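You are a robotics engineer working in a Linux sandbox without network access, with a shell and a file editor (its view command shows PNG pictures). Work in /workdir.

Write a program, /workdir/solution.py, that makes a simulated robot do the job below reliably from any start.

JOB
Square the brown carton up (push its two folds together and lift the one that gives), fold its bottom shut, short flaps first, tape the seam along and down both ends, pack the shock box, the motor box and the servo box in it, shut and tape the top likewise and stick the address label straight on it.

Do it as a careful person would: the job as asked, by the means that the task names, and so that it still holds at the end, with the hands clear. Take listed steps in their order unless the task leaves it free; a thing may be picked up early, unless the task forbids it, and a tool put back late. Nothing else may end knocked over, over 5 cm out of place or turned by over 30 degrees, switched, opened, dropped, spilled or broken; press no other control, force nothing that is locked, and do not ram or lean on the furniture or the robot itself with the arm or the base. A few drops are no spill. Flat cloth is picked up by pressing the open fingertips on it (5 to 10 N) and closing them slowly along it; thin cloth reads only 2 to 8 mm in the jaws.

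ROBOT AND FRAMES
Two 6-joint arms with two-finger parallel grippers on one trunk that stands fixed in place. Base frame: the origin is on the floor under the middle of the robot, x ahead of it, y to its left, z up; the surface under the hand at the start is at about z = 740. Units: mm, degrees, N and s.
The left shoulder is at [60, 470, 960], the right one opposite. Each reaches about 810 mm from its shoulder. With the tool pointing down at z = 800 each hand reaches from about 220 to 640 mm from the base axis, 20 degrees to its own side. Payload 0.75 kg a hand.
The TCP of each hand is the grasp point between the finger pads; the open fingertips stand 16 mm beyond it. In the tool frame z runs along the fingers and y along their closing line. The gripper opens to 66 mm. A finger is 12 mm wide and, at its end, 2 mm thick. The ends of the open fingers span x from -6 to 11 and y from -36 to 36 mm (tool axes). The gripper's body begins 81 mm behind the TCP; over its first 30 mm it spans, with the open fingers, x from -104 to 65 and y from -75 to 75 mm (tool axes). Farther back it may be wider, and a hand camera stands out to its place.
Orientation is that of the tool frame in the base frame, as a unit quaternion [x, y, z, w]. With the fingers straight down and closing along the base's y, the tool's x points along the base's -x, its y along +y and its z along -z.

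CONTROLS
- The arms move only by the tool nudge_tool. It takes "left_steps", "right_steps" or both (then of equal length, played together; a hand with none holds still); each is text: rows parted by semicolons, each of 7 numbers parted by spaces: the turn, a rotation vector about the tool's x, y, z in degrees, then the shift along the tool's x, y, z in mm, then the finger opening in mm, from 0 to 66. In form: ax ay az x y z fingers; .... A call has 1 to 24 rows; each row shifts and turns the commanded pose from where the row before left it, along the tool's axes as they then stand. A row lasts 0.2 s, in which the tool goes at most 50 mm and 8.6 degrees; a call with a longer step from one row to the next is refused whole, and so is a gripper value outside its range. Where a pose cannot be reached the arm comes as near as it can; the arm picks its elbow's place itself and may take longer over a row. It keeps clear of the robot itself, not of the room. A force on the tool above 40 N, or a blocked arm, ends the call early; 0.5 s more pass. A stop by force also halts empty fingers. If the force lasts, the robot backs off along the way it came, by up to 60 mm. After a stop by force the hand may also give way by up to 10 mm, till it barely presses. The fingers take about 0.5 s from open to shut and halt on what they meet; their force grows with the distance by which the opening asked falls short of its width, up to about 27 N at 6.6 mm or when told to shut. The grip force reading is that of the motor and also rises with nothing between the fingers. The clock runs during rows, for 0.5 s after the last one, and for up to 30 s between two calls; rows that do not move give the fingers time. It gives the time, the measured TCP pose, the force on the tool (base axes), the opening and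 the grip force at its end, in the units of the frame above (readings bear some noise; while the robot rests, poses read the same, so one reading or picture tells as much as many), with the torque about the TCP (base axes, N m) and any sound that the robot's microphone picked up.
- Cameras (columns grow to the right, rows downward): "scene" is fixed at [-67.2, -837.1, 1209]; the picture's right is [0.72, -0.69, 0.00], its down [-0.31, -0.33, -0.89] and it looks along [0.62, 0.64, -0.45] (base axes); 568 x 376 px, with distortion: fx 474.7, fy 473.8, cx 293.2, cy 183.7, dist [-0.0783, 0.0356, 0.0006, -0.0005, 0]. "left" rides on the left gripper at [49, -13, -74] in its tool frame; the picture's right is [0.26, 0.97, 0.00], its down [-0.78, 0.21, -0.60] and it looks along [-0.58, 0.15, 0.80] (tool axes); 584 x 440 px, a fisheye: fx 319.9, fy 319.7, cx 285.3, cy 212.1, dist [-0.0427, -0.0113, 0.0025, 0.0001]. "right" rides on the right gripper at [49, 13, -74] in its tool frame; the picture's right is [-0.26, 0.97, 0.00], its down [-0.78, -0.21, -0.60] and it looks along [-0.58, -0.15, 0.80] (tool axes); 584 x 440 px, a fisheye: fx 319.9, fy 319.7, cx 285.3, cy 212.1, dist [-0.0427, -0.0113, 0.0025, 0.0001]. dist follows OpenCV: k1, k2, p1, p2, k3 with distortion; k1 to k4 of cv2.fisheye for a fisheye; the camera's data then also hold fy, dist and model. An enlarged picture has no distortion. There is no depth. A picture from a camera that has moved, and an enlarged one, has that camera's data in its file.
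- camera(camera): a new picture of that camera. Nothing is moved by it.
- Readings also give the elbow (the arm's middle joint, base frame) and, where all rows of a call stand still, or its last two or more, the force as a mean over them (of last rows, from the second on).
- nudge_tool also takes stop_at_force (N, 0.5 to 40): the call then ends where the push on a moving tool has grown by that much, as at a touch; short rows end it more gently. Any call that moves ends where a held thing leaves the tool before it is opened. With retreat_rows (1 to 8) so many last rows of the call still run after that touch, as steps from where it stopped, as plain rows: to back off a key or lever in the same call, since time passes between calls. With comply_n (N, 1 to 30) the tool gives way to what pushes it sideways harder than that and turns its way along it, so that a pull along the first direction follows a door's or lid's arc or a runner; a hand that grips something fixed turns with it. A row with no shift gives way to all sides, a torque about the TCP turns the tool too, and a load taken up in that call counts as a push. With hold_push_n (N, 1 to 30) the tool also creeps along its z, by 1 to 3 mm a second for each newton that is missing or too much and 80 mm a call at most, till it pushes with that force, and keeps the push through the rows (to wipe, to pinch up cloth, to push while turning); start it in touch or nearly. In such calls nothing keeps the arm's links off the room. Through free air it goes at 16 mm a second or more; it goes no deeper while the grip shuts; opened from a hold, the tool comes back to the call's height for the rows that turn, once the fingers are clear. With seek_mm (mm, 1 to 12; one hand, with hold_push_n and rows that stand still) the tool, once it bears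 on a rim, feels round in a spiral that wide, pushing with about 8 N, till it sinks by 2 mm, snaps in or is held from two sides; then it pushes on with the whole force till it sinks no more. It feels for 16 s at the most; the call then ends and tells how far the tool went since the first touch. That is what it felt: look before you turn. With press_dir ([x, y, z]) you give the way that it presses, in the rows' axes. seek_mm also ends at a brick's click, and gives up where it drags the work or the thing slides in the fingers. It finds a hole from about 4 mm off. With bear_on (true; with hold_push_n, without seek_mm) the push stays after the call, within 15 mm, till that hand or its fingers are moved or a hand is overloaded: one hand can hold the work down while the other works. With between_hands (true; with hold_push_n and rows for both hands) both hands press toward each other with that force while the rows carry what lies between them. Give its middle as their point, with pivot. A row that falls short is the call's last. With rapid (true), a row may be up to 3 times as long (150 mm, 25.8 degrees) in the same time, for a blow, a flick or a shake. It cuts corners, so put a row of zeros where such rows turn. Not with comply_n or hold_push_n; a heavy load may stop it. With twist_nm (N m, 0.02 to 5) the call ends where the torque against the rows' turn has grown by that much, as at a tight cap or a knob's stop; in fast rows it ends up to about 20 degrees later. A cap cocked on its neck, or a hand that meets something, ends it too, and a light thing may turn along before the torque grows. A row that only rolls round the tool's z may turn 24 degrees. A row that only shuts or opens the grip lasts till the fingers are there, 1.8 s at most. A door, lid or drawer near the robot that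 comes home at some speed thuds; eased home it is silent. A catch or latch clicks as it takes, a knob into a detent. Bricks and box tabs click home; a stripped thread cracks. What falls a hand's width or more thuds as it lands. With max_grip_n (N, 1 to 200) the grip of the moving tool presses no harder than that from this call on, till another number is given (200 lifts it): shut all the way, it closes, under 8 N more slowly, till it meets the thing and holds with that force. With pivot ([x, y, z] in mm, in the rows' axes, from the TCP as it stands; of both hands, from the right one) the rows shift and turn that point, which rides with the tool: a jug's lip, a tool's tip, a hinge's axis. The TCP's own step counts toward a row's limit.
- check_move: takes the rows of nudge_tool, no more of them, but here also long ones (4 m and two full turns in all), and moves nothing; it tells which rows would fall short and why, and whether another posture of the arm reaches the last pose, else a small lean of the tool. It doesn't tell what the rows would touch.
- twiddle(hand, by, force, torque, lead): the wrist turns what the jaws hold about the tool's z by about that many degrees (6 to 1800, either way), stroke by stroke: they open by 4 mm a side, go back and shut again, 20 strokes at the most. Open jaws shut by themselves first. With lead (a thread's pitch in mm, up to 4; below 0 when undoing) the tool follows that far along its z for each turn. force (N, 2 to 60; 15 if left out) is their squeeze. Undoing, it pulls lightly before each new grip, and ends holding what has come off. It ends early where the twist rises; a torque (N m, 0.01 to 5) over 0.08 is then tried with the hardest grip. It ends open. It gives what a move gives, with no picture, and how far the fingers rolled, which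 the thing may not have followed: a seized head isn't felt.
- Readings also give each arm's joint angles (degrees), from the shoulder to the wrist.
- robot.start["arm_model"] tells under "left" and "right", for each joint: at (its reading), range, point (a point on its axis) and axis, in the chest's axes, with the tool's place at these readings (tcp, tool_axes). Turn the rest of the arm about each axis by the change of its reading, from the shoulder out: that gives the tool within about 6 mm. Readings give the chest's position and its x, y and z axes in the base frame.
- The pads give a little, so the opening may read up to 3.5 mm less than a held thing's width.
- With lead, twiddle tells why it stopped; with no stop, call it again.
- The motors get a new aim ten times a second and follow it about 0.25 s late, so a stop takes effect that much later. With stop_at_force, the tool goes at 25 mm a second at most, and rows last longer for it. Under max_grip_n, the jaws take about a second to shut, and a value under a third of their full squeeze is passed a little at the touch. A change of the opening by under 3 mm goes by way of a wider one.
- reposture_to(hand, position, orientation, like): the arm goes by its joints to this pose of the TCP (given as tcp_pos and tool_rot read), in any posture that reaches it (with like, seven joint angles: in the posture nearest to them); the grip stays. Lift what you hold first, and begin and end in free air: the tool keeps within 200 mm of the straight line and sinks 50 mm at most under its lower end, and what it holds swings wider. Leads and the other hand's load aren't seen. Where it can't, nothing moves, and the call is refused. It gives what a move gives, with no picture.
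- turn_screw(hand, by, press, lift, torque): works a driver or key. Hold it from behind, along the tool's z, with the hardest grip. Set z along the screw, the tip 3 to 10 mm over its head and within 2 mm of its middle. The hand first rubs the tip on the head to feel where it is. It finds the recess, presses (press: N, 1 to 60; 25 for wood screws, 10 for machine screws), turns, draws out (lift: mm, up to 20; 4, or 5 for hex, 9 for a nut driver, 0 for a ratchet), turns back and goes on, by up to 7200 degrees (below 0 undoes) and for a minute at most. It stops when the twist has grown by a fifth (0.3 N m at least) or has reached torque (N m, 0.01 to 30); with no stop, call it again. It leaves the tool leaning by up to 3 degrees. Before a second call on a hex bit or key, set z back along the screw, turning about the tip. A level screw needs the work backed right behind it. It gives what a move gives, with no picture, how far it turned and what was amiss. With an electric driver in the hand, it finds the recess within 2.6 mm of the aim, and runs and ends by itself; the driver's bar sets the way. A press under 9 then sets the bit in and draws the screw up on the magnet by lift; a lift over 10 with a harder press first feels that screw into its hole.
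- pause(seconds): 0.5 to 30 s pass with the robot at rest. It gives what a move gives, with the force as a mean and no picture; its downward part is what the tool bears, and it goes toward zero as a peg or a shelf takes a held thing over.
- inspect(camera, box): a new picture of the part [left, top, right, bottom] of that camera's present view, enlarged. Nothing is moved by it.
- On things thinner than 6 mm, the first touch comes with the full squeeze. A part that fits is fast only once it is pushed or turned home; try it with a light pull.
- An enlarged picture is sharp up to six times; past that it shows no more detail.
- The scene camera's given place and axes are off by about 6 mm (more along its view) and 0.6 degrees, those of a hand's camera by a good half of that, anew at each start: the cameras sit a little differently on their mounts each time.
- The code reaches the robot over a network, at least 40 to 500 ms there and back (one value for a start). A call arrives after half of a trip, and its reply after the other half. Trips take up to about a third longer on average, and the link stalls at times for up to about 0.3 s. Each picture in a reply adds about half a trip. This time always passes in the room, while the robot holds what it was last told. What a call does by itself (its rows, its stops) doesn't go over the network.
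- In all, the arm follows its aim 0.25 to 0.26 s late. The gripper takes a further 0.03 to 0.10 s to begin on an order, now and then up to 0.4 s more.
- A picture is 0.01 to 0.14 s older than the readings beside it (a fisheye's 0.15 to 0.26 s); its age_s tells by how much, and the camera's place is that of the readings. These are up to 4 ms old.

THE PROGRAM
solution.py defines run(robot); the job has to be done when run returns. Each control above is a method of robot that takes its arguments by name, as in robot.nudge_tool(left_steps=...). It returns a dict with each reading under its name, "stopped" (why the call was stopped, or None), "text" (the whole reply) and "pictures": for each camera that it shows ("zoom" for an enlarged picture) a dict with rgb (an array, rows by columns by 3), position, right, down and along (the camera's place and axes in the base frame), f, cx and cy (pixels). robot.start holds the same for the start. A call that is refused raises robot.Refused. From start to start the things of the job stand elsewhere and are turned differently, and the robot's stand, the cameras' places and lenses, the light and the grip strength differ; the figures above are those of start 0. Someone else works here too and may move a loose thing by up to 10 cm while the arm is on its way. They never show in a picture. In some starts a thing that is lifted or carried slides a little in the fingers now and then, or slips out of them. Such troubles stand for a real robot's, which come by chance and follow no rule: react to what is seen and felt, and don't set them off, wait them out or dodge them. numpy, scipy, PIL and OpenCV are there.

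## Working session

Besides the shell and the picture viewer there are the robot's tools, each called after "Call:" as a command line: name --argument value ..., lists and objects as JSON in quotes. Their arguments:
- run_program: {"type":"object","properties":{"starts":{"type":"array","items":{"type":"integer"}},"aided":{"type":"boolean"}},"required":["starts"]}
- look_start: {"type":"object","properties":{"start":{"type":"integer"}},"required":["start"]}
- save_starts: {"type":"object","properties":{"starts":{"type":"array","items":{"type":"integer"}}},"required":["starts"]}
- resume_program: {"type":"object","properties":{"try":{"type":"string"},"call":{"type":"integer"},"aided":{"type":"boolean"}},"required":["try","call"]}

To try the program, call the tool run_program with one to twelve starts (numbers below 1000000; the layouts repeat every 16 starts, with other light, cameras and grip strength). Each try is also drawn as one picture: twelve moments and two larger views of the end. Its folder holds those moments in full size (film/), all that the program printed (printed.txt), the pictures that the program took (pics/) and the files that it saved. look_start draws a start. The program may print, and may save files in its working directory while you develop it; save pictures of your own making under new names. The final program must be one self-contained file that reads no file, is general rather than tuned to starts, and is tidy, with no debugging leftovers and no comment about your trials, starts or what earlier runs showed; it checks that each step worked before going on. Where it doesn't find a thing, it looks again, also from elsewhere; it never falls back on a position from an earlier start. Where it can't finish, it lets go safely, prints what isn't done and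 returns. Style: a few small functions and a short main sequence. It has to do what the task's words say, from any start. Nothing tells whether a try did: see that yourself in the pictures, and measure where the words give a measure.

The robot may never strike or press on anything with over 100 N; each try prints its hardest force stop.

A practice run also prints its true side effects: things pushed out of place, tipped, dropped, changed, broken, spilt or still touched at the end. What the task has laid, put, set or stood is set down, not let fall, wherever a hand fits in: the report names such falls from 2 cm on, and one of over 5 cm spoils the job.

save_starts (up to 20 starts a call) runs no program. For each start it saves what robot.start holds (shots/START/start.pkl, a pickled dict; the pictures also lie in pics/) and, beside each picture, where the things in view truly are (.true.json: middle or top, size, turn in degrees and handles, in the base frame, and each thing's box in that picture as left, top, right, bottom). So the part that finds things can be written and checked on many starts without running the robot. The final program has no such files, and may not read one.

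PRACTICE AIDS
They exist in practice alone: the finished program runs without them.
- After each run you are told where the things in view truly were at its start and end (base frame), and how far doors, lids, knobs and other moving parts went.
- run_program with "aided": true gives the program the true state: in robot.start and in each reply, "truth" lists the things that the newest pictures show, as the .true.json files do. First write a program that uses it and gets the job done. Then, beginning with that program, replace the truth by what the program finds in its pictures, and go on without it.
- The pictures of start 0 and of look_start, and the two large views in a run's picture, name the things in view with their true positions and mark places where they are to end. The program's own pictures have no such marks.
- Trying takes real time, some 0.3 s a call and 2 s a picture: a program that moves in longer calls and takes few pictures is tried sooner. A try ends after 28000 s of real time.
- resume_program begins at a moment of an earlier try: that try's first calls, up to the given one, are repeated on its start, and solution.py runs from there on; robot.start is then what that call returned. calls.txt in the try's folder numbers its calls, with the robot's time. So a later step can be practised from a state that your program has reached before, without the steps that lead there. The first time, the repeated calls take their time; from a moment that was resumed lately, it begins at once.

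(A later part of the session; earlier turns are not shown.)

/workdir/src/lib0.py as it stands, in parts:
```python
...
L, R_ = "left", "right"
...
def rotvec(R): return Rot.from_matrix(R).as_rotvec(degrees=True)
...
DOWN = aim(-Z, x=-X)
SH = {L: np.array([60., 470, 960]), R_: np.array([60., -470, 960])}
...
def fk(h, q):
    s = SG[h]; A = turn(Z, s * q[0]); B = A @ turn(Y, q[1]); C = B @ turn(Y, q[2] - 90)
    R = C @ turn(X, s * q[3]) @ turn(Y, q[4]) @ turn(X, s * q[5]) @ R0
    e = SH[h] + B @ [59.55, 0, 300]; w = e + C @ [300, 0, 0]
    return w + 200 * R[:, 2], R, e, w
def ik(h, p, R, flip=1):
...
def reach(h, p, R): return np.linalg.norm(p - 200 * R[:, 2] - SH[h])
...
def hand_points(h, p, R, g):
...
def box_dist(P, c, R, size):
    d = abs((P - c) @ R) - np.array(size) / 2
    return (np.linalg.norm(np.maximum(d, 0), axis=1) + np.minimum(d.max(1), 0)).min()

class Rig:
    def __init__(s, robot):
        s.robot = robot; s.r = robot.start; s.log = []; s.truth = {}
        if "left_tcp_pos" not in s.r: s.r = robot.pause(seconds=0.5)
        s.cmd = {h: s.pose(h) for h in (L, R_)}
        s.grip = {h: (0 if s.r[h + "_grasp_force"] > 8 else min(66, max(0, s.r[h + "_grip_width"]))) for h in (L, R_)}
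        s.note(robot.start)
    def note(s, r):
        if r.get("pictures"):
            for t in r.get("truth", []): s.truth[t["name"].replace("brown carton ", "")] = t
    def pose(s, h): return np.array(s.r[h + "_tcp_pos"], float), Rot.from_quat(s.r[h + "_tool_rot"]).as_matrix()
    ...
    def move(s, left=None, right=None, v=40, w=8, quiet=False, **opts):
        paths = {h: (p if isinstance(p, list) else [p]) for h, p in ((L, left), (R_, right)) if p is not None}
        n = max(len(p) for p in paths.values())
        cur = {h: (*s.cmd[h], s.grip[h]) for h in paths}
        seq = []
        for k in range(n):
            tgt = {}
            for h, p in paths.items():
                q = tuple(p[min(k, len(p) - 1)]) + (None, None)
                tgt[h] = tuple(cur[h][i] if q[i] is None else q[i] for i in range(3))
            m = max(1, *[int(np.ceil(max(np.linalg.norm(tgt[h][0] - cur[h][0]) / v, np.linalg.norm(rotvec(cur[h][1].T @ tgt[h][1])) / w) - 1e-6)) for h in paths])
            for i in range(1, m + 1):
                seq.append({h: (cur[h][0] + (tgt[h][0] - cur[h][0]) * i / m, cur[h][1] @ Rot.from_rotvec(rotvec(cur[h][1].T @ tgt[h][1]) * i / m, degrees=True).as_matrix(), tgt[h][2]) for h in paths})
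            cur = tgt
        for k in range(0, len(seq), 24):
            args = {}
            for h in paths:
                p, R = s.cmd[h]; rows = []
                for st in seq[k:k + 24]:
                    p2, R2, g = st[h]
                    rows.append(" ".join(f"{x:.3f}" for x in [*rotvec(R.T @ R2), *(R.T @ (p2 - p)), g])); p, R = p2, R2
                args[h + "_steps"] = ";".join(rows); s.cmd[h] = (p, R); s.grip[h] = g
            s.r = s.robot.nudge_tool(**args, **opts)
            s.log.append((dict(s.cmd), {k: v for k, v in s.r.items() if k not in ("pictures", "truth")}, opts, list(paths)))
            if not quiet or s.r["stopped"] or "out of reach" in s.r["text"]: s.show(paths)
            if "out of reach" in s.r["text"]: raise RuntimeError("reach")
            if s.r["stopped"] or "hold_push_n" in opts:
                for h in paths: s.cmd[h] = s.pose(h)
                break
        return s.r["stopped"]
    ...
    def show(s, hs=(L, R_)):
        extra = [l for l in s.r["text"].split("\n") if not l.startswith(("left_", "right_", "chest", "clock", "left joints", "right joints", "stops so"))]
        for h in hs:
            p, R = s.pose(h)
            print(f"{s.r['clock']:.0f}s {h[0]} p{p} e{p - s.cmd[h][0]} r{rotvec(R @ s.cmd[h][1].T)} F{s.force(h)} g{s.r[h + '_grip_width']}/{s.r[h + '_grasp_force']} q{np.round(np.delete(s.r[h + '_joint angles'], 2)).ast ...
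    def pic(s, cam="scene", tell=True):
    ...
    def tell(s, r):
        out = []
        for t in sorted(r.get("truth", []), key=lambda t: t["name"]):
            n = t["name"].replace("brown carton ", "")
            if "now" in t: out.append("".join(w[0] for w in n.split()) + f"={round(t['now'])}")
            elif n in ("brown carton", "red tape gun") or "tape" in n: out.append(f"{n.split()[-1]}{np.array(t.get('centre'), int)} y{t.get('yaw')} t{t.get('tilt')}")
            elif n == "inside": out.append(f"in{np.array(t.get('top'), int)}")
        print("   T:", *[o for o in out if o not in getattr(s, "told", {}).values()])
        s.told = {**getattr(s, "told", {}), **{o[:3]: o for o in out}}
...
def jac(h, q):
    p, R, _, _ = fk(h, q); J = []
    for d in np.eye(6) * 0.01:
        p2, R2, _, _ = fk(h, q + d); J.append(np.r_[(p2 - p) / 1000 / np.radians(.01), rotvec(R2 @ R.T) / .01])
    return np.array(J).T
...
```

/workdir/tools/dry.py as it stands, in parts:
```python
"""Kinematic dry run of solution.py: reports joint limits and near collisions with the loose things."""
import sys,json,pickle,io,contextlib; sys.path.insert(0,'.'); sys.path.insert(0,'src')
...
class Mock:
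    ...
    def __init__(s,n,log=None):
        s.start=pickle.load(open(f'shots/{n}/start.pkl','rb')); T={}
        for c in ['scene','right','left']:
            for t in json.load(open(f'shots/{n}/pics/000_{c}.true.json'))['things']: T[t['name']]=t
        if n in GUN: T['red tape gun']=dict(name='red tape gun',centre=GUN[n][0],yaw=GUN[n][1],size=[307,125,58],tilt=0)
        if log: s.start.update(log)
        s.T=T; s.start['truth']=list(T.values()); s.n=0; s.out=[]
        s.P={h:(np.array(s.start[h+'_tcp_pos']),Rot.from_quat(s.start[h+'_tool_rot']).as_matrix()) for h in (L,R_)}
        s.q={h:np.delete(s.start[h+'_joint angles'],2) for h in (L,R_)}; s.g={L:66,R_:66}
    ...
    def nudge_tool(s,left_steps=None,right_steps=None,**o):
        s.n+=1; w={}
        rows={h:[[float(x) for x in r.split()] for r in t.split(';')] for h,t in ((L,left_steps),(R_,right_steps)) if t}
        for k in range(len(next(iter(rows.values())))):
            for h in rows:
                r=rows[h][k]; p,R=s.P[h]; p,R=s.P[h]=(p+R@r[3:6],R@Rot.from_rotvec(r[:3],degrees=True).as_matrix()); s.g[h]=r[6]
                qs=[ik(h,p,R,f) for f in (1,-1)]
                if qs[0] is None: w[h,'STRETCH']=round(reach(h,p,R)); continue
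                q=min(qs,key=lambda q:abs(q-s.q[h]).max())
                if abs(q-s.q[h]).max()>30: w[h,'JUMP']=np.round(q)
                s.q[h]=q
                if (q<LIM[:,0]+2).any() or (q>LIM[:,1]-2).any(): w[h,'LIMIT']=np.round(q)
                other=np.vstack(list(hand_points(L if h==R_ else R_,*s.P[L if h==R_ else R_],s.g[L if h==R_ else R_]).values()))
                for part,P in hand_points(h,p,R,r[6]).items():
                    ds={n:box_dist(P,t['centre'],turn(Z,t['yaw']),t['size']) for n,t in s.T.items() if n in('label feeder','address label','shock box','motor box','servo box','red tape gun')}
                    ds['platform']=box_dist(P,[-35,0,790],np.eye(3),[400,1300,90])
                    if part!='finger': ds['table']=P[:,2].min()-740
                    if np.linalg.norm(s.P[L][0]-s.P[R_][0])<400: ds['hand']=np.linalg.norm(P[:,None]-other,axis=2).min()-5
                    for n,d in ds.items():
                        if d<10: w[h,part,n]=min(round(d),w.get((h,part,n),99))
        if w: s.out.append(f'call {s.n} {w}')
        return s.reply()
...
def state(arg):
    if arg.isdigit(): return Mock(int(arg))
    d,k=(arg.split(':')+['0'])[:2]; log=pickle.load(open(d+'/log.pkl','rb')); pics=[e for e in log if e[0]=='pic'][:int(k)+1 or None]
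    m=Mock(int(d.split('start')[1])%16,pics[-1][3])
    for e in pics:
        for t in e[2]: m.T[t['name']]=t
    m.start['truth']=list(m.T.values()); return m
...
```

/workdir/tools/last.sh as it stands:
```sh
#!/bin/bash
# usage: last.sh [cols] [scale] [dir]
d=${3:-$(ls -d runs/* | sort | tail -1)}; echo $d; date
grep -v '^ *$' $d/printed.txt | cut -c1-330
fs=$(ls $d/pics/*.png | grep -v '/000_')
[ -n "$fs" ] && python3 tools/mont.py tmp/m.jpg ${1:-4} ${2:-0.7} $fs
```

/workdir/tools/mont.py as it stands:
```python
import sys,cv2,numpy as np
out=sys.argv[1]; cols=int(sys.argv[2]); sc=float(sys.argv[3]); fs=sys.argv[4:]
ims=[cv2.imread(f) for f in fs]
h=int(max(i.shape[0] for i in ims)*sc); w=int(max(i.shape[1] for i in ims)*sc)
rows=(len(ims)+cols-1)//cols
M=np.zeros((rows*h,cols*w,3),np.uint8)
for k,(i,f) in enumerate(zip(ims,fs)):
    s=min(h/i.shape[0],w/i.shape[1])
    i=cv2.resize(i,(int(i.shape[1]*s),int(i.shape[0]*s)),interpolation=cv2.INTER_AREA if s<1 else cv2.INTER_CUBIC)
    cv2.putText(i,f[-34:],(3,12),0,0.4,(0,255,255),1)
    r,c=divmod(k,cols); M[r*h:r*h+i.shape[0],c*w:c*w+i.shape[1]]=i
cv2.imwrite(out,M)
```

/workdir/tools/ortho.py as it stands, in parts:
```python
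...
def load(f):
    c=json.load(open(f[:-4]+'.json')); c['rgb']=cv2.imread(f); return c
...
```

```bash
cd /workdir; python3 - <<'EOF'
import sys; sys.path.insert(0,'src')
from lib0 import *
np.set_printoptions(precision=2)
im=np.full((520,1500,3),255,np.uint8)
for r,n in enumerate((15,14)):
    D=pickle.load(open(f'runs/022_start{n}/cal.pkl','rb'))
    E=[];T=[]
    for i,(h,q0,q1,qm,qr,F,M,nn) in enumerate(D):
        e=qm-q1; d=q1-q0; tau=jac(h,qm).T@np.r_[F,M]; E.append(e);T.append(tau)
        for j in range(6):
            col=[(0,0,255),(0,160,0),(255,0,0),(0,0,0)][i//22]
            cv2.circle(im,(int(125+250*j+np.clip(d[j],-8,8)*14),int(130+260*r-e[j]*80)),3,col,-1 if h==R_ else 1)
            cv2.line(im,(250*j+10,130+260*r),(250*j+240,130+260*r),(200,200,200)); cv2.line(im,(250*j+125,50+260*r),(250*j+125,210+260*r),(200,200,200))
    E=np.array(E);T=np.array(T)
    print('k',(E*T).sum(0)/(E*E).sum(0),'corr',np.array([np.corrcoef(E[:,j],T[:,j])[0,1] for j in range(6)]))
    d=np.array([x[2]-x[1] for x in D])
    for k in(0,1): print('LR'[k],'up',np.array([np.median(E[k::2][d[k::2,j]>2,j]) for j in range(6)]),'dn',np.array([np.median(E[k::2][d[k::2,j]<-2,j]) for j in range(6)]))
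    print('qr-qm',np.array([x[4]-x[3] for x in D]).mean(0),np.array([x[4]-x[3] for x in D]).std(0))
cv2.imwrite('tmp/m.jpg',im)
EOF
```

```text
k [0.9  0.78 1.01 0.02 0.38 0.03] corr [0.65 0.44 0.53 0.07 0.25 0.28]
L up [-0.37 -0.66  0.1   0.37 -0.78 -0.24] dn [-0.19  0.56  0.95  0.96 -0.27 -0.22]
R up [-0.19 -0.22 -0.41 -0.4  -0.14  0.23] dn [ 0.15  0.71  0.27 -0.16  0.43  0.21]
qr-qm [-0.01  0.05 -0.04  0.02  0.   -0.06] [0.04 0.04 0.08 0.12 0.08 0.12]
k [1.12 0.72 1.45 0.02 0.33 0.06] corr [0.76 0.53 0.62 0.15 0.17 0.46]
L up [-0.22 -0.52 -0.26  0.29 -0.53 -0.02] dn [-0.17  0.85  0.67  0.83  0.06  0.23]
R up [-0.16 -0.33 -0.49  0.02 -0.27 -0.05] dn [ 0.12  0.88  0.08  0.42  0.3  -0.07]
qr-qm [-0.01  0.04 -0.04 -0.01  0.02 -0.04] [0.04 0.05 0.09 0.08 0.09 0.1 ]
```

View /workdir/tmp/m.jpg

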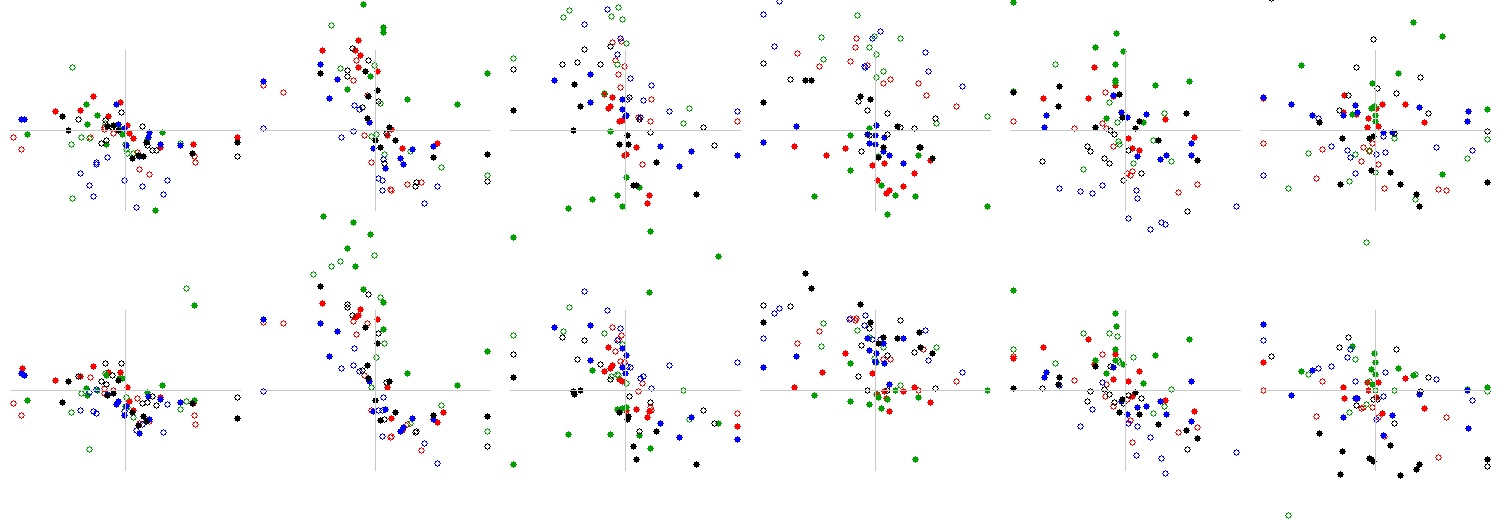

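```bash
cd /workdir; python3 - <<'EOF'
import sys; sys.path.insert(0,'src')
from lib0 import *
from scipy.optimize import least_squares
np.set_printoptions(precision=2)
for n in (15,14):
    D=pickle.load(open(f'runs/022_start{n}/cal.pkl','rb')); st=pickle.load(open(f'shots/{n}/start.pkl','rb'))
    for h in SH:
        d=[x for x in D if x[0]==h]; p0=np.array(st[h+'_tcp_pos']); R00=Rot.from_quat(st[h+'_tool_rot']).as_matrix()
        def res(x):
            A=Rot.from_rotvec(x[:3],degrees=True).as_matrix(); out=[]; prev=d[0][1]
            for i,(_,q0,q1,qm,qr,F,M,nn) in enumerate(d):
                p,R=fk(h,q1)[:2]; qc=ik(h,p0+x[3:6]+A@(p-p0),A@R)
                r=np.hypot(*(fk(h,qm)[3]-SH[h])[:2])/400-1
                b=x[6:12].copy(); f=abs(x[12:18]); f[1]+=x[18]*r; b[1]+=x[19]*r
                pred=np.clip(prev,qc+b-f,qc+b+f); prev=qm
                if i: out.append(pred-qm)
            return np.r_[np.ravel(out),x[3:6]*.05,x[6:12]*.3]
        s=least_squares(res,np.r_[np.zeros(12),.2,.6,.3,.2,.3,.1,0,0],loss='soft_l1',f_scale=.05); x=s.x
        print(n,h,'rot',x[:3],'toDOWN',rotvec(DOWN@R00.T),'pos',x[3:6],'\n  b',x[6:12],'f',abs(x[12:18]),x[18:],'res',np.median(abs(s.fun[:-9].reshape(-1,6)),0))
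EOF
```

```text
15 left rot [-0.86  0.17 -0.08] toDOWN [-0.92 -0.34  0.23] pos [0.   0.29 3.75] 
  b [-0.03  0.12  0.55 -0.12  0.05  0.08] f [0.15 0.72 0.46 0.19 0.24 0.05] [0.64 1.08] res [0.08 0.07 0.14 0.15 0.16 0.21]
15 right rot [ 0.75 -1.36 -0.18] toDOWN [ 0.46 -0.69 -0.11] pos [1.12 0.22 9.07] 
  b [ 0.01  1.26  0.71 -0.02 -0.07 -0.08] f [0.18 0.59 0.46 0.26 0.24 0.09] [0.35 0.71] res [0.08 0.07 0.16 0.12 0.13 0.14]
14 left rot [-0.75  0.21  0.04] toDOWN [-0.8  -0.57  0.34] pos [ 0.91 -1.38  2.66] 
  b [-0.05  0.01  0.55 -0.18  0.06  0.01] f [0.14 0.75 0.38 0.26 0.27 0.1 ] [0.64 1.  ] res [0.1  0.1  0.13 0.18 0.14 0.2 ]
14 right rot [ 0.29 -0.47 -0.15] toDOWN [ 0.57 -0.46 -0.11] pos [0.98 0.51 4.92] 
  b [-0.05  0.72  0.53  0.27 -0.3  -0.24] f [0.18 0.69 0.4  0.13 0.22 0.07] [0.36 0.74] res [0.1  0.11 0.19 0.12 0.14 0.11]
```

```bash
cd /workdir; cat > src/core.py <<'EOF'
import cv2
import numpy as np
from scipy.optimize import least_squares
from scipy.spatial.transform import Rotation

X, Y, Z = np.eye(3)
TABLE = 740.0


class Failed(Exception):
    """A step of the job could not be done."""


# ---------------------------------------------------------------- geometry

def sin(deg):
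    return np.sin(np.radians(deg))


def cos(deg):
    return np.cos(np.radians(deg))


def unit(v):
    return np.asarray(v, float) / np.linalg.norm(v)


def heading(v):
    return np.degrees(np.arctan2(v[1], v[0]))


def wrap(deg, period=360):
    return (deg + period / 2) % period - period / 2


def turn(axis, deg=1.0):
    return Rotation.from_rotvec(np.asarray(axis, float) * deg, degrees=True).as_matrix()


def rotvec(R):
    return Rotation.from_matrix(R).as_rotvec(degrees=True)


def axes(z, x):
    """The orientation with its z along z and its x as near to x as can be."""
    z = unit(z)
    y = unit(np.cross(z, x))
    return np.column_stack([np.cross(y, z), y, z])


def pointing(azimuth, tilt=0.0, roll=0.0):
    """Fingers raised by tilt from straight down toward azimuth; without roll the camera is below."""
    return turn(Z, azimuth) @ turn(Y, 180 - tilt) @ turn(Z, roll)


class Pose:
    """A place p with axes R. For a hand, p lies between the fingertips and gap is their opening."""

    def __init__(self, p=(0, 0, 0), R=np.eye(3), gap=None):
        self.p, self.R, self.gap = np.array(p, float), R, gap

    def __matmul__(self, other):
        return Pose(self.at(other.p), self.R @ other.R, other.gap)

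    def __add__(self, shift):
        return Pose(self.p + shift, self.R, self.gap)

    def at(self, points):
        return np.asarray(points, float) @ self.R.T + self.p

    def inverse(self):
        return Pose(-self.p @ self.R, self.R.T)

    def opened(self, gap):
        return Pose(self.p, self.R, gap)

    def toward(self, other, part):
        R = self.R @ turn(rotvec(self.R.T @ other.R), part)
        return Pose(self.p + (other.p - self.p) * part, R, other.gap)

    @property
    def yaw(self):
        return heading(self.R[:, 0])


def placed(x, y, yaw, z=TABLE):
    return Pose((x, y, z), turn(Z, yaw))


# ---------------------------------------------------------------- arms

class Arm:
    """One arm's kinematics, and the commands that make up for its soft joints."""

    UPPER, FORE, HAND = np.array([59.55, 0, 300]), 300.0, np.array([3, 0, 216.0])
    TIP = np.array([3, 0, 16.0])
    FLANGE = np.column_stack([-Z, Y, X])
    LIMITS = np.array([[-175, -104, 14, -175, -105, -175], [175, 70, 178, 175, 126, 175]])
    STIFFNESS = np.array([1.1, 6.0, 4.0, 1.2, 1.1, 0.2])    # N m per degree

    def __init__(self, name, side):
        self.name = name
        self.shoulder = np.array([60, -470 * side, 960.0])
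        self.signs = np.array([side, 1, 1, side, 1, side])
        self.drag = np.zeros(6)
        self.push = np.zeros(3)
        self.goal = self.sent = self.pose = self.joints = self.force = None

    def forward(self, joints):
        q = joints * self.signs
        upper = turn(Z, q[0]) @ turn(Y, q[1])
        fore = upper @ turn(Y, q[2] - 90)
        R = fore @ Rotation.from_euler("XYX", q[3:], degrees=True).as_matrix() @ self.FLANGE
        return Pose(self.shoulder + upper @ self.UPPER + fore[:, 0] * self.FORE + R @ self.HAND, R)

    def wrist(self, pose):
        return pose.at(-self.HAND) - self.shoulder

    def stretch(self, pose):
        return np.linalg.norm(self.wrist(pose))

    def postures(self, pose):
        """The two sets of joint angles that reach pose."""
        w, upper = self.wrist(pose), np.linalg.norm(self.UPPER)
        d = min(np.linalg.norm(w), upper + self.FORE - 0.01)
        bend = np.degrees(np.arccos((d * d - upper ** 2 - self.FORE ** 2) / (2 * upper * self.FORE)))
        rise = np.degrees(np.arcsin(unit(w)[2]) + np.arcsin(self.FORE * sin(bend) / d))
        crook = np.degrees(np.arcsin(self.UPPER[0] / upper))
        arm = [heading(w), 90 - rise - crook, bend + crook]
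        fore = turn(Z, arm[0]) @ turn(Y, bend - rise)
        a, b, c = Rotation.from_matrix(fore.T @ pose.R @ self.FLANGE.T).as_euler("XYX", degrees=True)
        return [np.r_[arm, a, b, c] * self.signs, np.r_[arm, wrap(a + 180), -b, wrap(c + 180)] * self.signs]

    def follow(self, pose, joints):
        """The joint angles for pose that continue from joints."""
        return min((joints + wrap(q - joints) for q in self.postures(pose)), key=lambda q: abs(q - joints).max())

    def margin(self, joints):
        return min((joints - self.LIMITS[0]).min(), (self.LIMITS[1] - joints).min())

    def command(self, pose, push):
        """What to send so that the hand comes to pose against sag and friction, pushing with push."""
        q = self.follow(pose, self.joints)
        self.drag = np.clip(self.drag + (q - self.joints) / 0.2, -1, 1)
        self.joints, self.goal, self.push = q, pose, push
        out = np.hypot(*self.wrist(pose)[:2]) / 400
        friction = np.array([0.15, 0.2 + 0.42 * out, 0.38, 0.18, 0.22, 0.05])
        sag = np.array([0, 0.3 * out, 0.2, 0, 0, 0])
        if push.any():
            here = self.forward(q).p
            levers = np.array([self.forward(q + d).p - here for d in np.eye(6) * np.degrees(0.001)])
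            q = q + levers @ push / self.STIFFNESS
        return self.forward(q + friction * self.drag - sag).opened(pose.gap)

    def row(self, pose, push):
        """One row of nudge_tool."""
        to = self.command(pose, push) @ Pose(-self.TIP)
        step, self.sent = self.sent.inverse() @ to, to
        return " ".join(f"{v:.4f}" for v in (*rotvec(step.R), *step.p, pose.gap))

    def read(self, reply):
        tcp = Pose(reply[self.name + "_tcp_pos"], Rotation.from_quat(reply[self.name + "_tool_rot"]).as_matrix())
        self.pose = tcp @ Pose(self.TIP, gap=reply[self.name + "_grip_width"])
        self.force = np.array(reply[self.name + "_force"])
        self.angles = np.delete(reply[self.name + "_joint angles"], 2)

    def rest(self, gap):
        """Take the measured pose as the commanded one, as the robot does after a stop."""
        self.goal, self.sent = self.pose.opened(gap), self.pose @ Pose(-self.TIP)
        self.joints, self.push = self.follow(self.pose, self.angles), np.zeros(3)


class Rig:
    """Moves the two arms along paths of fingertip poses."""

    def __init__(self, robot):
        self.robot = robot
        self.arms = self.left, self.right = Arm("left", -1), Arm("right", 1)
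        self.read(robot.pause(seconds=0.5))
        for arm in self.arms:
            arm.rest(min(arm.pose.gap, 66))

    def read(self, reply):
        self.reply = reply
        for arm in self.arms:
            arm.read(reply)

    def move(self, paths, speed=30, spin=7, push=None, **options):
        """Play the arms' paths together, at so many mm and degrees a row. Returns why it stopped early."""
        paths = {arm: path if isinstance(path, list) else [path] for arm, path in paths.items()}
        steps = [{arm: arm.goal for arm in paths}]
        for k in range(max(map(len, paths.values()))):
            here = steps[-1]
            there = {arm: path[min(k, len(path) - 1)] for arm, path in paths.items()}
            there = {arm: to.opened(here[arm].gap) if to.gap is None else to for arm, to in there.items()}
            legs = [here[arm].inverse() @ there[arm] for arm in paths]
            count = 1 + int(max(max(np.linalg.norm(s.p) / speed, np.linalg.norm(rotvec(s.R)) / spin) for s in legs))
            steps += [{arm: here[arm].toward(there[arm], (i + 1) / count) for arm in paths} for i in range(count)]
        for first in range(1, len(steps), 24):
            rows = {arm: [] for arm in paths}
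            for k, step in enumerate(steps[first:first + 24], first):
                for arm in paths:
                    change = (push or {}).get(arm, 0) - arm.push
                    change *= min(1, max(3 / (np.linalg.norm(change) + 1e-9), 1 / (len(steps) - k)))
                    rows[arm].append(arm.row(step[arm], arm.push + change))
            self.read(self.robot.nudge_tool(**{a.name + "_steps": ";".join(r) for a, r in rows.items()}, **options))
            if "out of reach" in self.reply["text"]:
                raise Failed("a hand cannot reach its place")
            if self.reply["stopped"]:
                for arm in paths:
                    arm.rest(arm.goal.gap)
                return self.reply["stopped"]
        return None

    def swing(self, arm, pose, joints):
        """Go to pose by the joints."""
        arm.joints, arm.drag = joints, np.sign(joints - arm.angles)
        arm.sent = arm.command(pose.opened(arm.goal.gap), np.zeros(3)) @ Pose(-arm.TIP)
        self.read(self.robot.reposture_to(
            hand=arm.name, position=arm.sent.p.tolist(), like=np.insert(joints, 2, 0).tolist(),
            orientation=Rotation.from_matrix(arm.sent.R).as_quat().tolist()))

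    def travel(self, arm, *path):
        """Go to the first pose of path, in the posture from which the rest of it is easiest."""
        def room(q):
            start, least = q, arm.margin(q)
            for a, b in zip(path, path[1:]):
                for part in np.linspace(0.2, 1, 5):
                    q = arm.follow(a.toward(b, part), q)
                    least = min(least, arm.margin(q))
            return min(least, 6) - abs(start - arm.angles).max() / 1000
        self.swing(arm, path[0], max(arm.postures(path[0]), key=room))

    def grip(self, arm, gap, **options):
        self.move({arm: [arm.goal.opened(gap)] * 2}, push={arm: arm.push}, **options)
        return arm.pose.gap
EOF
cat > src/dbg.py <<'EOF'


# ---- development aids (not part of the final program)
import pickle, sys
np.set_printoptions(precision=1, suppress=True, linewidth=200)
class Spy:
    def __init__(s, robot): s.r = robot; s.start = robot.start; s.Refused = robot.Refused; s.truth = {}; s.told = {}; s.n = 0; s.log = []; s.quiet = False; s.note(robot.start)
    def note(s, r):
        if r.get("pictures"):
            for t in r.get("truth", []): s.truth[t["name"].replace("brown carton ", "")] = t
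    def tell(s, r):
        out = {}
        for t in sorted(r.get("truth", []), key=lambda t: t["name"]):
            n = t["name"].replace("brown carton ", "")
            if "now" in t: out[n] = "".join(w[0] for w in n.split()) + f"={round(t['now'])}"
            elif "centre" in t and "shirt" not in n: out[n] = f"{n.split()[-1] if 'box' not in n else n[:5]}{np.array(t.get('centre'), int)}y{t.get('yaw')}t{t.get('tilt')}"
            elif n == "inside": out[n] = f"in{np.array(t.get('top'), int)}"
        new = [o for n, o in out.items() if s.told.get(n) != o]; s.told.update(out)
        if new: print(f"{s.n}   T:", *new)
    def __getattr__(s, k):
        def f(**kw):
            s.n += 1; r = getattr(s.r, k)(**kw); s.note(r); g = getattr(s, "rig", None)
            s.log.append((s.n, k, {a: b for a, b in kw.items() if "steps" not in a}, {a: b for a, b in r.items() if a not in ("pictures", "text")}, g and [(a.goal.p, a.goal.R, a.goal.gap, a.sent.p, a.sent.R, a.drag, a.push, a.joints) for a in g.arms]))
            if k in ("camera", "inspect"): s.tell(r)
            elif g:
                extra = [l for l in r["text"].split("\n") if "stopped" in l or "reach" in l or "sound" in l.lower() or "heard" in l]
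                for a in g.arms:
                    if (a.name + "_steps" in kw or kw.get("hand") == a.name) and (extra or not s.quiet):
                        a.read(r); fr = sys._getframe(1)
                        while fr.f_code.co_name in ("move", "swing", "travel", "grip"): fr = fr.f_back
                        print(f"{s.n} {fr.f_code.co_name[:9]} {a.name[0]} {np.round(a.pose.p).astype(int)} e{a.pose.p - a.goal.p} r{np.round(rotvec(a.pose.R @ a.goal.R.T)).astype(int)} F{np.round(a.force).astype(int)} g{a.pose.gap}".replace("  ", " ").replace("[ ", "["), *[e[:150] for e in extra]); extra = []
            return r
        return f
def zoom(g, P, half=200):
    c = g.scene = getattr(g, "scene", None) or g.robot.start.get("pictures", {}).get("scene") or g.robot.camera(camera="scene")["pictures"]["scene"]
    q = np.array([c["right"], c["down"], c["along"]]) @ (P - np.array(c["position"]))
    u, v, k = c["cx"] + c["f"] * q[0] / q[2], c["cy"] + c["f"] * q[1] / q[2], c["f"] * half / q[2]
    g.robot.inspect(camera="scene", box=[int(b) for b in [max(0, u - 1.5 * k), max(0, v - k), min(568, u + 1.5 * k), min(376, v + k)]])
def pic(g, cam="scene"): return g.robot.camera(camera=cam)["pictures"][cam]
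def run(robot):
    spy = Spy(robot); g = (Job if "Job" in globals() else Rig)(spy); spy.rig = g
    if "STATE" in globals():
        spy.n += STATE[0]; spy.truth = {**STATE[2], **spy.truth}
        for a, v in zip(g.arms, STATE[1]):
            v = [np.array(x) for x in v]
            a.goal, a.sent, a.drag, a.push, a.joints = Pose(v[0], v[1], float(v[2])), Pose(v[3], v[4]), v[5], v[6], v[7]
    try: main(g)
    except Failed as e: print("FAILED", e)
    finally: pickle.dump(spy.log, open("log.pkl", "wb")); print(" " * 2100)
EOF
cat > tools/mk.py <<'EOF'
"""mk.py exp.py [start | rundir:call] [v]: builds solution.py from the parts and dry-runs it."""
import sys,os,pickle,json,io,contextlib,importlib
sys.path[:0]=['.','src']
import numpy as np, lib0
from lib0 import *
exp,where=sys.argv[1],sys.argv[2]
parts=[p for p in('core','vision','job') if os.path.exists(f'src/{p}.py')]+['dbg']
src=''.join(open(f'src/{p}.py').read() for p in parts)+open('src/'+exp).read()
reading=None; T={}
if ':' in where:
    d,call=where.split(':'); call=int(call); n=int(d.split('start')[1])%16
    log=[e for e in pickle.load(open(d+'/log.pkl','rb')) if e[0]<=call]
    old=open(d+'/solution.py').read()
    if '\nSTATE=' in old: T=eval(old.split('\nSTATE=')[1].split('\n')[0])[2]
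    for e in log:
        if e[1] in('camera','inspect'):
            for t in e[3].get('truth',[]): T[t['name'].replace('brown carton ','')]=t
        if 'left_tcp_pos' in e[3]: reading=e[3]
    st=[[np.asarray(x).tolist() for x in a] for a in log[-1][4]]
    src+='\nSTATE='+repr((call,st,T))+'\n'
else: n=int(where)%16
open('solution.py','w').write(src)
import solution
GUN={10:([437,-571,769],-3),6:([435,-467,769],-4),15:([503,-643,769],1)}
LIM=np.array([[-175,175],[-104,70],[12,178],[-175,175],[-105,126],[-175,175]])
class Mock:
    class Refused(Exception): pass
    def __init__(s):
        s.start=pickle.load(open(f'shots/{n}/start.pkl','rb')); s.T={}
        for c in ['scene','right','left']:
            for t in json.load(open(f'shots/{n}/pics/000_{c}.true.json'))['things']: s.T[t['name']]=t
        if n in GUN: s.T['red tape gun']=dict(name='red tape gun',centre=GUN[n][0],yaw=GUN[n][1],size=[307,125,58],tilt=0)
        s.T.update({t['name']:t for t in T.values()})
        if reading: s.start.update(reading)
        s.start['truth']=list(s.T.values()); s.n=0; s.out=[]
        s.P={h:(np.array(s.start[h+'_tcp_pos']),Rot.from_quat(s.start[h+'_tool_rot']).as_matrix()) for h in SH}
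        if reading: s.P={h:(np.array(a[3]),np.array(a[4])) for h,a in zip(SH,st)}; s.n=call
        s.q={h:np.delete(s.start[h+'_joint angles'],2) for h in SH}; s.g={L:66,R_:66}
    def reply(s):
        r=dict(s.start); r['text']=''; r['stopped']=None
        for h in SH:
            r[h+'_tcp_pos']=list(s.P[h][0]); r[h+'_tool_rot']=list(Rot.from_matrix(s.P[h][1]).as_quat()); r[h+'_joint angles']=list(np.insert(s.q[h],2,0)); r[h+'_grip_width']=s.g[h]
        return r
    def nudge_tool(s,left_steps=None,right_steps=None,**o):
        s.n+=1; w={}
        rows={h:[[float(x) for x in r.split()] for r in t.split(';')] for h,t in ((L,left_steps),(R_,right_steps)) if t}
        for k in range(len(next(iter(rows.values())))):
            for h in rows:
                r=rows[h][k]; p,R=s.P[h]; p,R=s.P[h]=(p+R@r[3:6],R@Rot.from_rotvec(r[:3],degrees=True).as_matrix()); s.g[h]=r[6]
                if np.linalg.norm(r[:3])>8.6 or np.linalg.norm(r[3:6])>50: w[h,'LONGROW']=1
                qs=[ik(h,p,R,f) for f in (1,-1)]
                if qs[0] is None: w[h,'STRETCH']=round(reach(h,p,R)); continue
                q=min(qs,key=lambda q:abs(q-s.q[h]).max())
                if abs(q-s.q[h]).max()>30: w[h,'JUMP']=np.round(q)
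                s.q[h]=q
                if (q<LIM[:,0]+2).any() or (q>LIM[:,1]-2).any(): w[h,'LIMIT']=np.round(q)
                o_=L if h==R_ else R_; other=np.vstack(list(hand_points(o_,*s.P[o_],s.g[o_]).values()))
                for part,P in hand_points(h,p,R,r[6]).items():
                    ds={n:box_dist(P,t['centre'],turn(Z,t['yaw']),t['size']) for n,t in s.T.items() if n in('label feeder','address label','shock box','motor box','servo box','red tape gun')}
                    ds['platform']=box_dist(P,[-35,0,790],np.eye(3),[400,1300,90])
                    if part!='finger': ds['table']=P[:,2].min()-740
                    if np.linalg.norm(s.P[L][0]-s.P[R_][0])<400: ds['hand']=np.linalg.norm(P[:,None]-other,axis=2).min()-5
                    for nm,d in ds.items():
                        if d<10: w[h,part,nm]=min(round(d),w.get((h,part,nm),99))
        if w or len(sys.argv)>3: s.out.append(f'call {s.n} '+' '.join(f"{'/'.join(k)}={v}" for k,v in w.items())+' '+' '.join(h[0]+str(np.round(s.q[h]).astype(int)) for h in rows))
        return s.reply()
    def reposture_to(s,hand,position,orientation,like):
        s.n+=1; s.P[hand]=(np.array(position),Rot.from_quat(orientation).as_matrix()); q=s.q[hand]=np.delete(like,2)
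        if (q<LIM[:,0]+2).any() or (q>LIM[:,1]-2).any(): s.out.append(f'call {s.n} go LIMIT {hand} {q}')
        return s.reply()
    def __getattr__(s,k):
        def f(**kw):
            s.n+=1; r=s.reply(); r['pictures']=dict(r['pictures'],zoom=r['pictures']['scene']); return r
        return f
if 'nodry' not in sys.argv:
    m=Mock(); solution.DRY=True
    try:
        with contextlib.redirect_stdout(io.StringIO()) as o: solution.run(m)
    finally: print('\n'.join(m.out+[l for l in o.getvalue().split('\n') if 'FAILED' in l]) or 'clear'); os.remove('log.pkl')
EOF
cat > src/e1.py <<'EOF'
def flat(g):
    t=g.robot.truth["brown carton"]; C=placed(*t["centre"][:2],t["yaw"]+90)
    return C@Pose((0,107,0))      # origin: middle of the left fold; x along the tube, -y across to the right fold
def main(g):
    L,R=g.arms; pic(g); C=flat(g); S=260
    P=C.at((-10,-70,9)); hold=Pose(P,pointing(heading(P-L.shoulder),33),0)
    low=lambda d,z,w=66: C@Pose((d,-S,z),pointing(0,52,90))@Pose((0,(w/2+2)*sg,0),gap=w)
    sg=np.sign(pointing(0,52,90)[2,1]); assert pointing(0,52,90)[1,0]>0
    g.travel(L,hold+Z*100); g.travel(R,low(-140,100))
    g.move({L:hold+Z*20,R:low(-140,20)})
    g.move({L:hold,R:low(-140,8)},speed=8)
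    g.move({L:[hold]*5},push={L:-Z*15})
    g.move({R:low(-140,-1)},speed=3)
    z0=-1+(R.pose.p-R.goal.p)[2]; print(z0); pic(g,"right"); C=flat(g)
    g.move({R:low(-140,z0+3)},speed=3)
    g.move({R:low(-116,z0+3)},speed=4); pic(g,"right")
    g.grip(R,0); pic(g,"right")
    H=Pose(R.goal.p+C.R@(67,0,0),C.R); H.p[2]=TABLE+10.5; rel=H.inverse()@R.goal
    g.move({R:[H@Pose(R=turn(Y,k))@rel for k in (10,20,30,40)]},speed=6); pic(g,"right")
    g.grip(R,66); pic(g,"right")
    g.move({R:R.goal+C.R@(-25,0,0)},speed=6); pic(g,"right"); g.robot.pause(seconds=10); pic(g,"right")
EOF
python3 tools/mk.py e1.py 6 v
```

```text
clearTraceback (most recent call last):
  File "/workdir/tools/mk.py", line 78, in <module>
    with contextlib.redirect_stdout(io.StringIO()) as o: solution.run(m)
                                                         ~~~~~~~~~~~~^^^
  File "/workdir/solution.py", line 277, in run
    spy = Spy(robot); g = (Job if "Job" in globals() else Rig)(spy); spy.rig = g
                          ~~~~~~~~~~~~~~~~~~~~~~~~~~~~~~~~~~~~^^^^^
  File "/workdir/solution.py", line 179, in __init__
    self.read(robot.pause(seconds=0.5))
              ~~~~~~~~~~~^^^^^^^^^^^^^
  File "/workdir/solution.py", line 259, in f
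    s.log.append((s.n, k, {a: b for a, b in kw.items() if "steps" not in a}, {a: b for a, b in r.items() if a not in ("pictures", "text")}, g and [(a.goal.p, a.goal.R, a.goal.gap, a.sent.p, a.sent.R, a.drag, a.push, a.joints) for a in g.arms]))
                                                                                                                                                                                                                                           ^^^^^^
AttributeError: 'function' object has no attribute 'arms'

During handling of the above exception, another exception occurred:

Traceback (most recent call last):
  File "/workdir/tools/mk.py", line 79, in <module>
    finally: print('\n'.join(m.out+[l for l in o.getvalue().split('\n') if 'FAILED' in l]) or 'clear'); os.remove('log.pkl')
                                                                                                        ~~~~~~~~~^^^^^^^^^^^
FileNotFoundError: [Errno 2] No such file or directory: 'log.pkl'
```

```bash
cd /workdir; sed -i 's/s.quiet = False; s.note/s.quiet = False; s.rig = None; s.note/' src/dbg.py; python3 tools/mk.py e1.py 6 v 2>&1 | tail -20
```

```text
call 5  l[51 65 42  0 40  0] r[ 60  26 136  82 -47  67]
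call 6  l[51 67 41  0 39  0] r[ 60  28 136  80 -48  70]
call 7 left/LIMIT=[51. 69. 43.  0. 40. -0.] l[51 69 43  0 40  0]
call 8  r[ 60  30 135  78 -48  72]
call 10  r[ 60  28 136  79 -48  71]
call 11  r[ 55  30 133  76 -46  70]
call 13  r[ 55  30 133  76 -46  70]
call 15  r[ 34  20 112 168 -40 -39]
call 17  r[ 34  20 112 168 -40 -39]
call 19  r[ 37  17 117 166 -38 -36]
```

```bash
cd /workdir; sed -i 's/(-10,-70,9)/(-20,-62,9)/' src/e1.py; python3 tools/mk.py e1.py 6; sed -i 's/^grep -v.*$/grep -v "^ *$" $d\/printed.txt | cut -c1-260 | head -${HEAD:-150}/' tools/last.sh
```

```text
clear
```

Call:
run_program --starts '[6]' --aided true

```text
start 6: the program crashed; ended at 4 s after 4 calls; force stops 0; side effects: none; picture: runs/023_start6/film.png
truly, at the start (base frame, mm): brown carton middle [503.0, -113.0, 742.0], turned -97.0 degrees; shock box middle [409.0, 196.0, 758.0], turned -77.0 degrees; brown carton inside top [459.0, -108.0, 818.0], turned -97.0 degrees; motor box middle [344.0, 120.0, 767.0], turned -77.0 degrees; servo box middle [319.0, 233.0, 762.0], turned -77.0 degrees; address label middle [585.0, 154.0, 815.0], turned -96.0 degrees; spares board middle [370.0, 177.0, 743.0], turned -77.0 degrees; brown carton left bottom flap middle [423.0, -73.0, 748.0], turned to 0.0 degrees (shut 90.0, open 0.0); brown carton front bottom flap middle [415.0, -103.0, 742.0], turned to 0.0 degrees (shut 90.0, open 0.0); brown carton back bottom flap middle [398.0, -252.0, 751.0], turned to 0.0 degrees (shut 90.0, open 0.0); brown carton left wall middle [507.0, -83.0, 748.0], turned to 2.0 degrees (shut 90.0, open 0.0); label feeder middle [611.0, 151.0, 777.0], turned -96.0 degrees; brown carton right bottom flap middle [398.0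, -282.0, 744.0], turned to -0.0 degrees (shut 90.0, open 0.0); brown carton back wall middle [486.0, -262.0, 751.0], turned to 178.0 degrees (shut 90.0, open 0.0); brown carton left top flap middle [591.0, -93.0, 748.0], turned to 0.0 degrees (shut 90.0, open 0.0); brown carton front top flap middle [592.0, -124.0, 742.0], turned to 0.0 degrees (shut 90.0, open 0.0)
truly, at the end (base frame, mm): brown carton middle [503.0, -113.0, 742.0], turned -97.0 degrees; shock box middle [409.0, 196.0, 758.0], turned -77.0 degrees; brown carton inside top [459.0, -108.0, 818.0], turned -97.0 degrees; motor box middle [344.0, 120.0, 767.0], turned -77.0 degrees; servo box middle [319.0, 233.0, 762.0], turned -77.0 degrees; address label middle [585.0, 154.0, 815.0], turned -96.0 degrees; brown carton left wall middle [507.0, -83.0, 748.0], turned to 2.0 degrees (shut 90.0, open 0.0); brown carton left bottom flap middle [423.0, -73.0, 748.0], turned to 0.0 degrees (shut 90.0, open 0.0); brown carton front bottom flap middle [415.0, -103.0, 742.0], turned to 0.0 degrees (shut 90.0, open 0.0); brown carton left top flap middle [591.0, -93.0, 748.0], turned to 0.0 degrees (shut 90.0, open 0.0); brown carton front top flap middle [592.0, -124.0, 742.0], turned to 0.0 degrees (shut 90.0, open 0.0); brown carton back wall middle [486.0, -262.0, 751.0], turned to 178.0 degrees (shut 90.0, open 0.0); brown carton back bottom flap middle [398.0, -252.0, 751.0], turned to 0.0 degrees (shut 90.0, open 0.0); brown carton back top flap middle [574.0, -273.0, 751.0], turned to 0.0 degrees (shut 90.0, open 0.0); label feeder middle [611.0, 151.0, 777.0], turned -96.0 degrees; brown carton right bottom flap middle [398.0, -282.0, 744.0], turned to -0.0 degrees (shut 90.0, open 0.0)
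truly, parts that move: brown carton left bottom flap turns from 90 (shut) to 0 (open) degrees: 0 at the start, 0 to 0 on the way, 0 at the end; brown carton front bottom flap turns from 90 (shut) to 0 (open) degrees: 0 at the start, 0 to 0 on the way, 0 at the end; brown carton back bottom flap turns from 90 (shut) to 0 (open) degrees: 0 at the start, 0 to 0 on the way, 0 at the end; brown carton left wall turns from 90 (shut) to 0 (open) degrees: 2 at the start, 2 to 2 on the way, 2 at the end; brown carton right bottom flap turns from 90 (shut) to 0 (open) degrees: -0 at the start, -0 to -0 on the way, -0 at the end; brown carton back wall turns from 90 (shut) to 0 (open) degrees: 178 at the start, 178 to 178 on the way, 178 at the end; brown carton left top flap turns from 90 (shut) to 0 (open) degrees: 0 at the start, 0 to 0 on the way, 0 at the end; brown carton front top flap turns from 90 (shut) to 0 (open) degrees: 0 at the start, 0 to 0 on the way, 0 at the end
                                                                                                                                                                                                                                                                                                                                                                                                                                                                                                                                                                                                                                                                                                                                                                                                                                                                                                                                                                                                                                            
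Traceback (most recent call last):
  File "solution.py", line 283, in run
    try: main(g)
         ~~~~^^^
  File "solution.py", line 294, in main
    g.travel(L,hold+Z*100); g.travel(R,low(-140,100))
                            ~~~~~~~~^^^^^^^^^^^^^^^^^
  File "solution.py", line 232, in travel
    self.swing(arm, path[0], max(arm.postures(path[0]), key=room))
    ~~~~~~~~~~^^^^^^^^^^^^^^^^^^^^^^^^^^^^^^^^^^^^^^^^^^^^^^^^^^^^
  File "solution.py", line 219, in swing
    self.read(self.robot.reposture_to(
              ~~~~~~~~~~~~~~~~~~~~~~~^
  File "solution.py", line 258, in f
    s.n += 1; r = getattr(s.r, k)(**kw); s.note(r); g = getattr(s, "rig", None)
                  ~~~~~~~~~~~~~~~^^^^^^
Refused: it found no way there; nothing moved
```

```bash
cd /workdir; tools/last.sh 4 0.65
```

```text
runs/023_start6
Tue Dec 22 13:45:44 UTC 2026
2   T: label[585 154 815]y-96.0t0 carton[ 503 -113  742]y-97.0t0 bbf=0 bw=178 fbf=0 ftf=0 in[ 459 -108  818] lbf=0 ltf=0 lw=2 rbf=0 feeder[611 151 777]y-96.0t0 motor[344 120 767]y-77.0t0 servo[319 233 762]y-77.0t0 shock[409 196 758]y-77.0t0 board[370 177 743]y
3 main l [485 -64 836] e[-4.1  1.5 -12.7] r[1 1 0] F[-6 6 0] g66.0
Traceback (most recent call last):
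  File "solution.py", line 283, in run
    try: main(g)
         ~~~~^^^
  File "solution.py", line 294, in main
    g.travel(L,hold+Z*100); g.travel(R,low(-140,100))
                            ~~~~~~~~^^^^^^^^^^^^^^^^^
  File "solution.py", line 232, in travel
    self.swing(arm, path[0], max(arm.postures(path[0]), key=room))
    ~~~~~~~~~~^^^^^^^^^^^^^^^^^^^^^^^^^^^^^^^^^^^^^^^^^^^^^^^^^^^^
  File "solution.py", line 219, in swing
    self.read(self.robot.reposture_to(
              ~~~~~~~~~~~~~~~~~~~~~~~^
  File "solution.py", line 258, in f
    s.n += 1; r = getattr(s.r, k)(**kw); s.note(r); g = getattr(s, "rig", None)
                  ~~~~~~~~~~~~~~~^^^^^^
Refused: it found no way there; nothing moved
```

View /workdir/tmp/m.jpg

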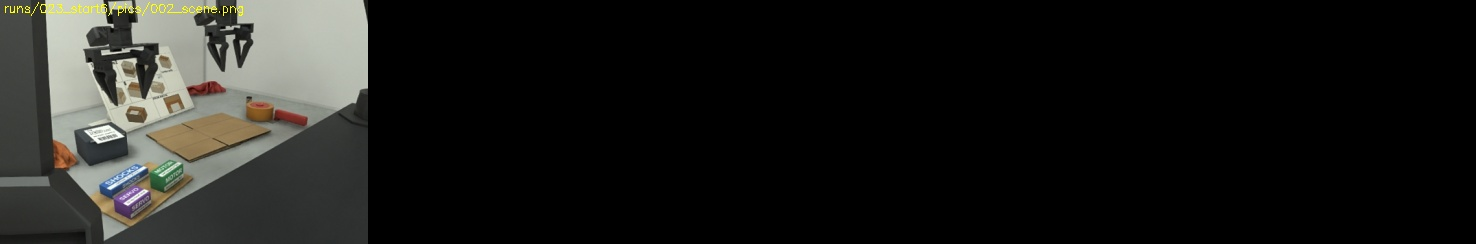

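```bash
cd /workdir; python3 - <<'EOF'
s=open('src/core.py').read()
a=s.index("    def swing(self"); b=s.index("    def grip(self")
s=s[:a]+'''    def travel(self, paths, **options):
        """Bring each arm to the first pose of its path, in the posture from which the rest is easiest."""
        paths = {arm: path if isinstance(path, list) else [path] for arm, path in paths.items()}
        self.move({arm: arm.way_to(path) for arm, path in paths.items()}, **{"speed": 38, "spin": 7.5, **options})

'''+s[b:]
s=s.replace('''            arm.rest(min(arm.pose.gap, 66))
''','''            arm.rest(min(arm.pose.gap, 66))
            if not globals().get("STATE"):
                robot.reposture_to(hand=arm.name, position=arm.sent.p.tolist(), like=np.insert(arm.angles, 2, 0).tolist(),
                                   orientation=Rotation.from_matrix(arm.sent.R).as_quat().tolist())
''')
s=s.replace('''    def command(self''','''    def room(self, path, joints):
        """How far the joints stay from their ends along path, starting from joints."""
        least = self.margin(joints)
        for a, b in zip(path, path[1:]):
            for part in (0.25, 0.5, 0.75, 1):
                joints = self.follow(a.toward(b, part), joints)
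                least = min(least, self.margin(joints))
        return least

    def way_to(self, path):
        """Poses that lead to path[0] by turning the joints evenly, without the hand dipping on the way."""
        start = self.joints
        end = max(self.postures(path[0]), key=lambda q: min(self.room(path, q), 6) - abs(q - start).max() / 1000)
        count = 1 + int(max(abs(end - start).max() / 7, np.linalg.norm(path[0].p - self.goal.p) / 33))
        way = []
        for part in np.arange(1, count) / count:
            q = start + (end - start) * part
            for _ in range(3):
                pose = self.forward(q)
                dip = self.goal.toward(path[0], part).p[2] - pose.p[2]
                q[:3] = self.postures(pose + Z * max(dip, 0) * 0.7)[0][:3]
            way.append(self.forward(q).opened(path[0].gap))
        return way + [path[0]]

    def command(self''')
open('src/core.py','w').write(s)
s=open('src/e1.py').read()
s=s.replace("g.travel(L,hold+Z*100); g.travel(R,low(-140,100))","g.travel({L:hold+Z*100,R:low(-140,100)}); print(R.angles,R.joints)")
open('src/e1.py','w').write(s)
EOF
python3 tools/mk.py e1.py 6
```

```text
call 5 right/finger/hand=-4 left/rail/hand=-4 l[51 54 47  0 46  0] r[ 60   8 134  93 -40  45]
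```

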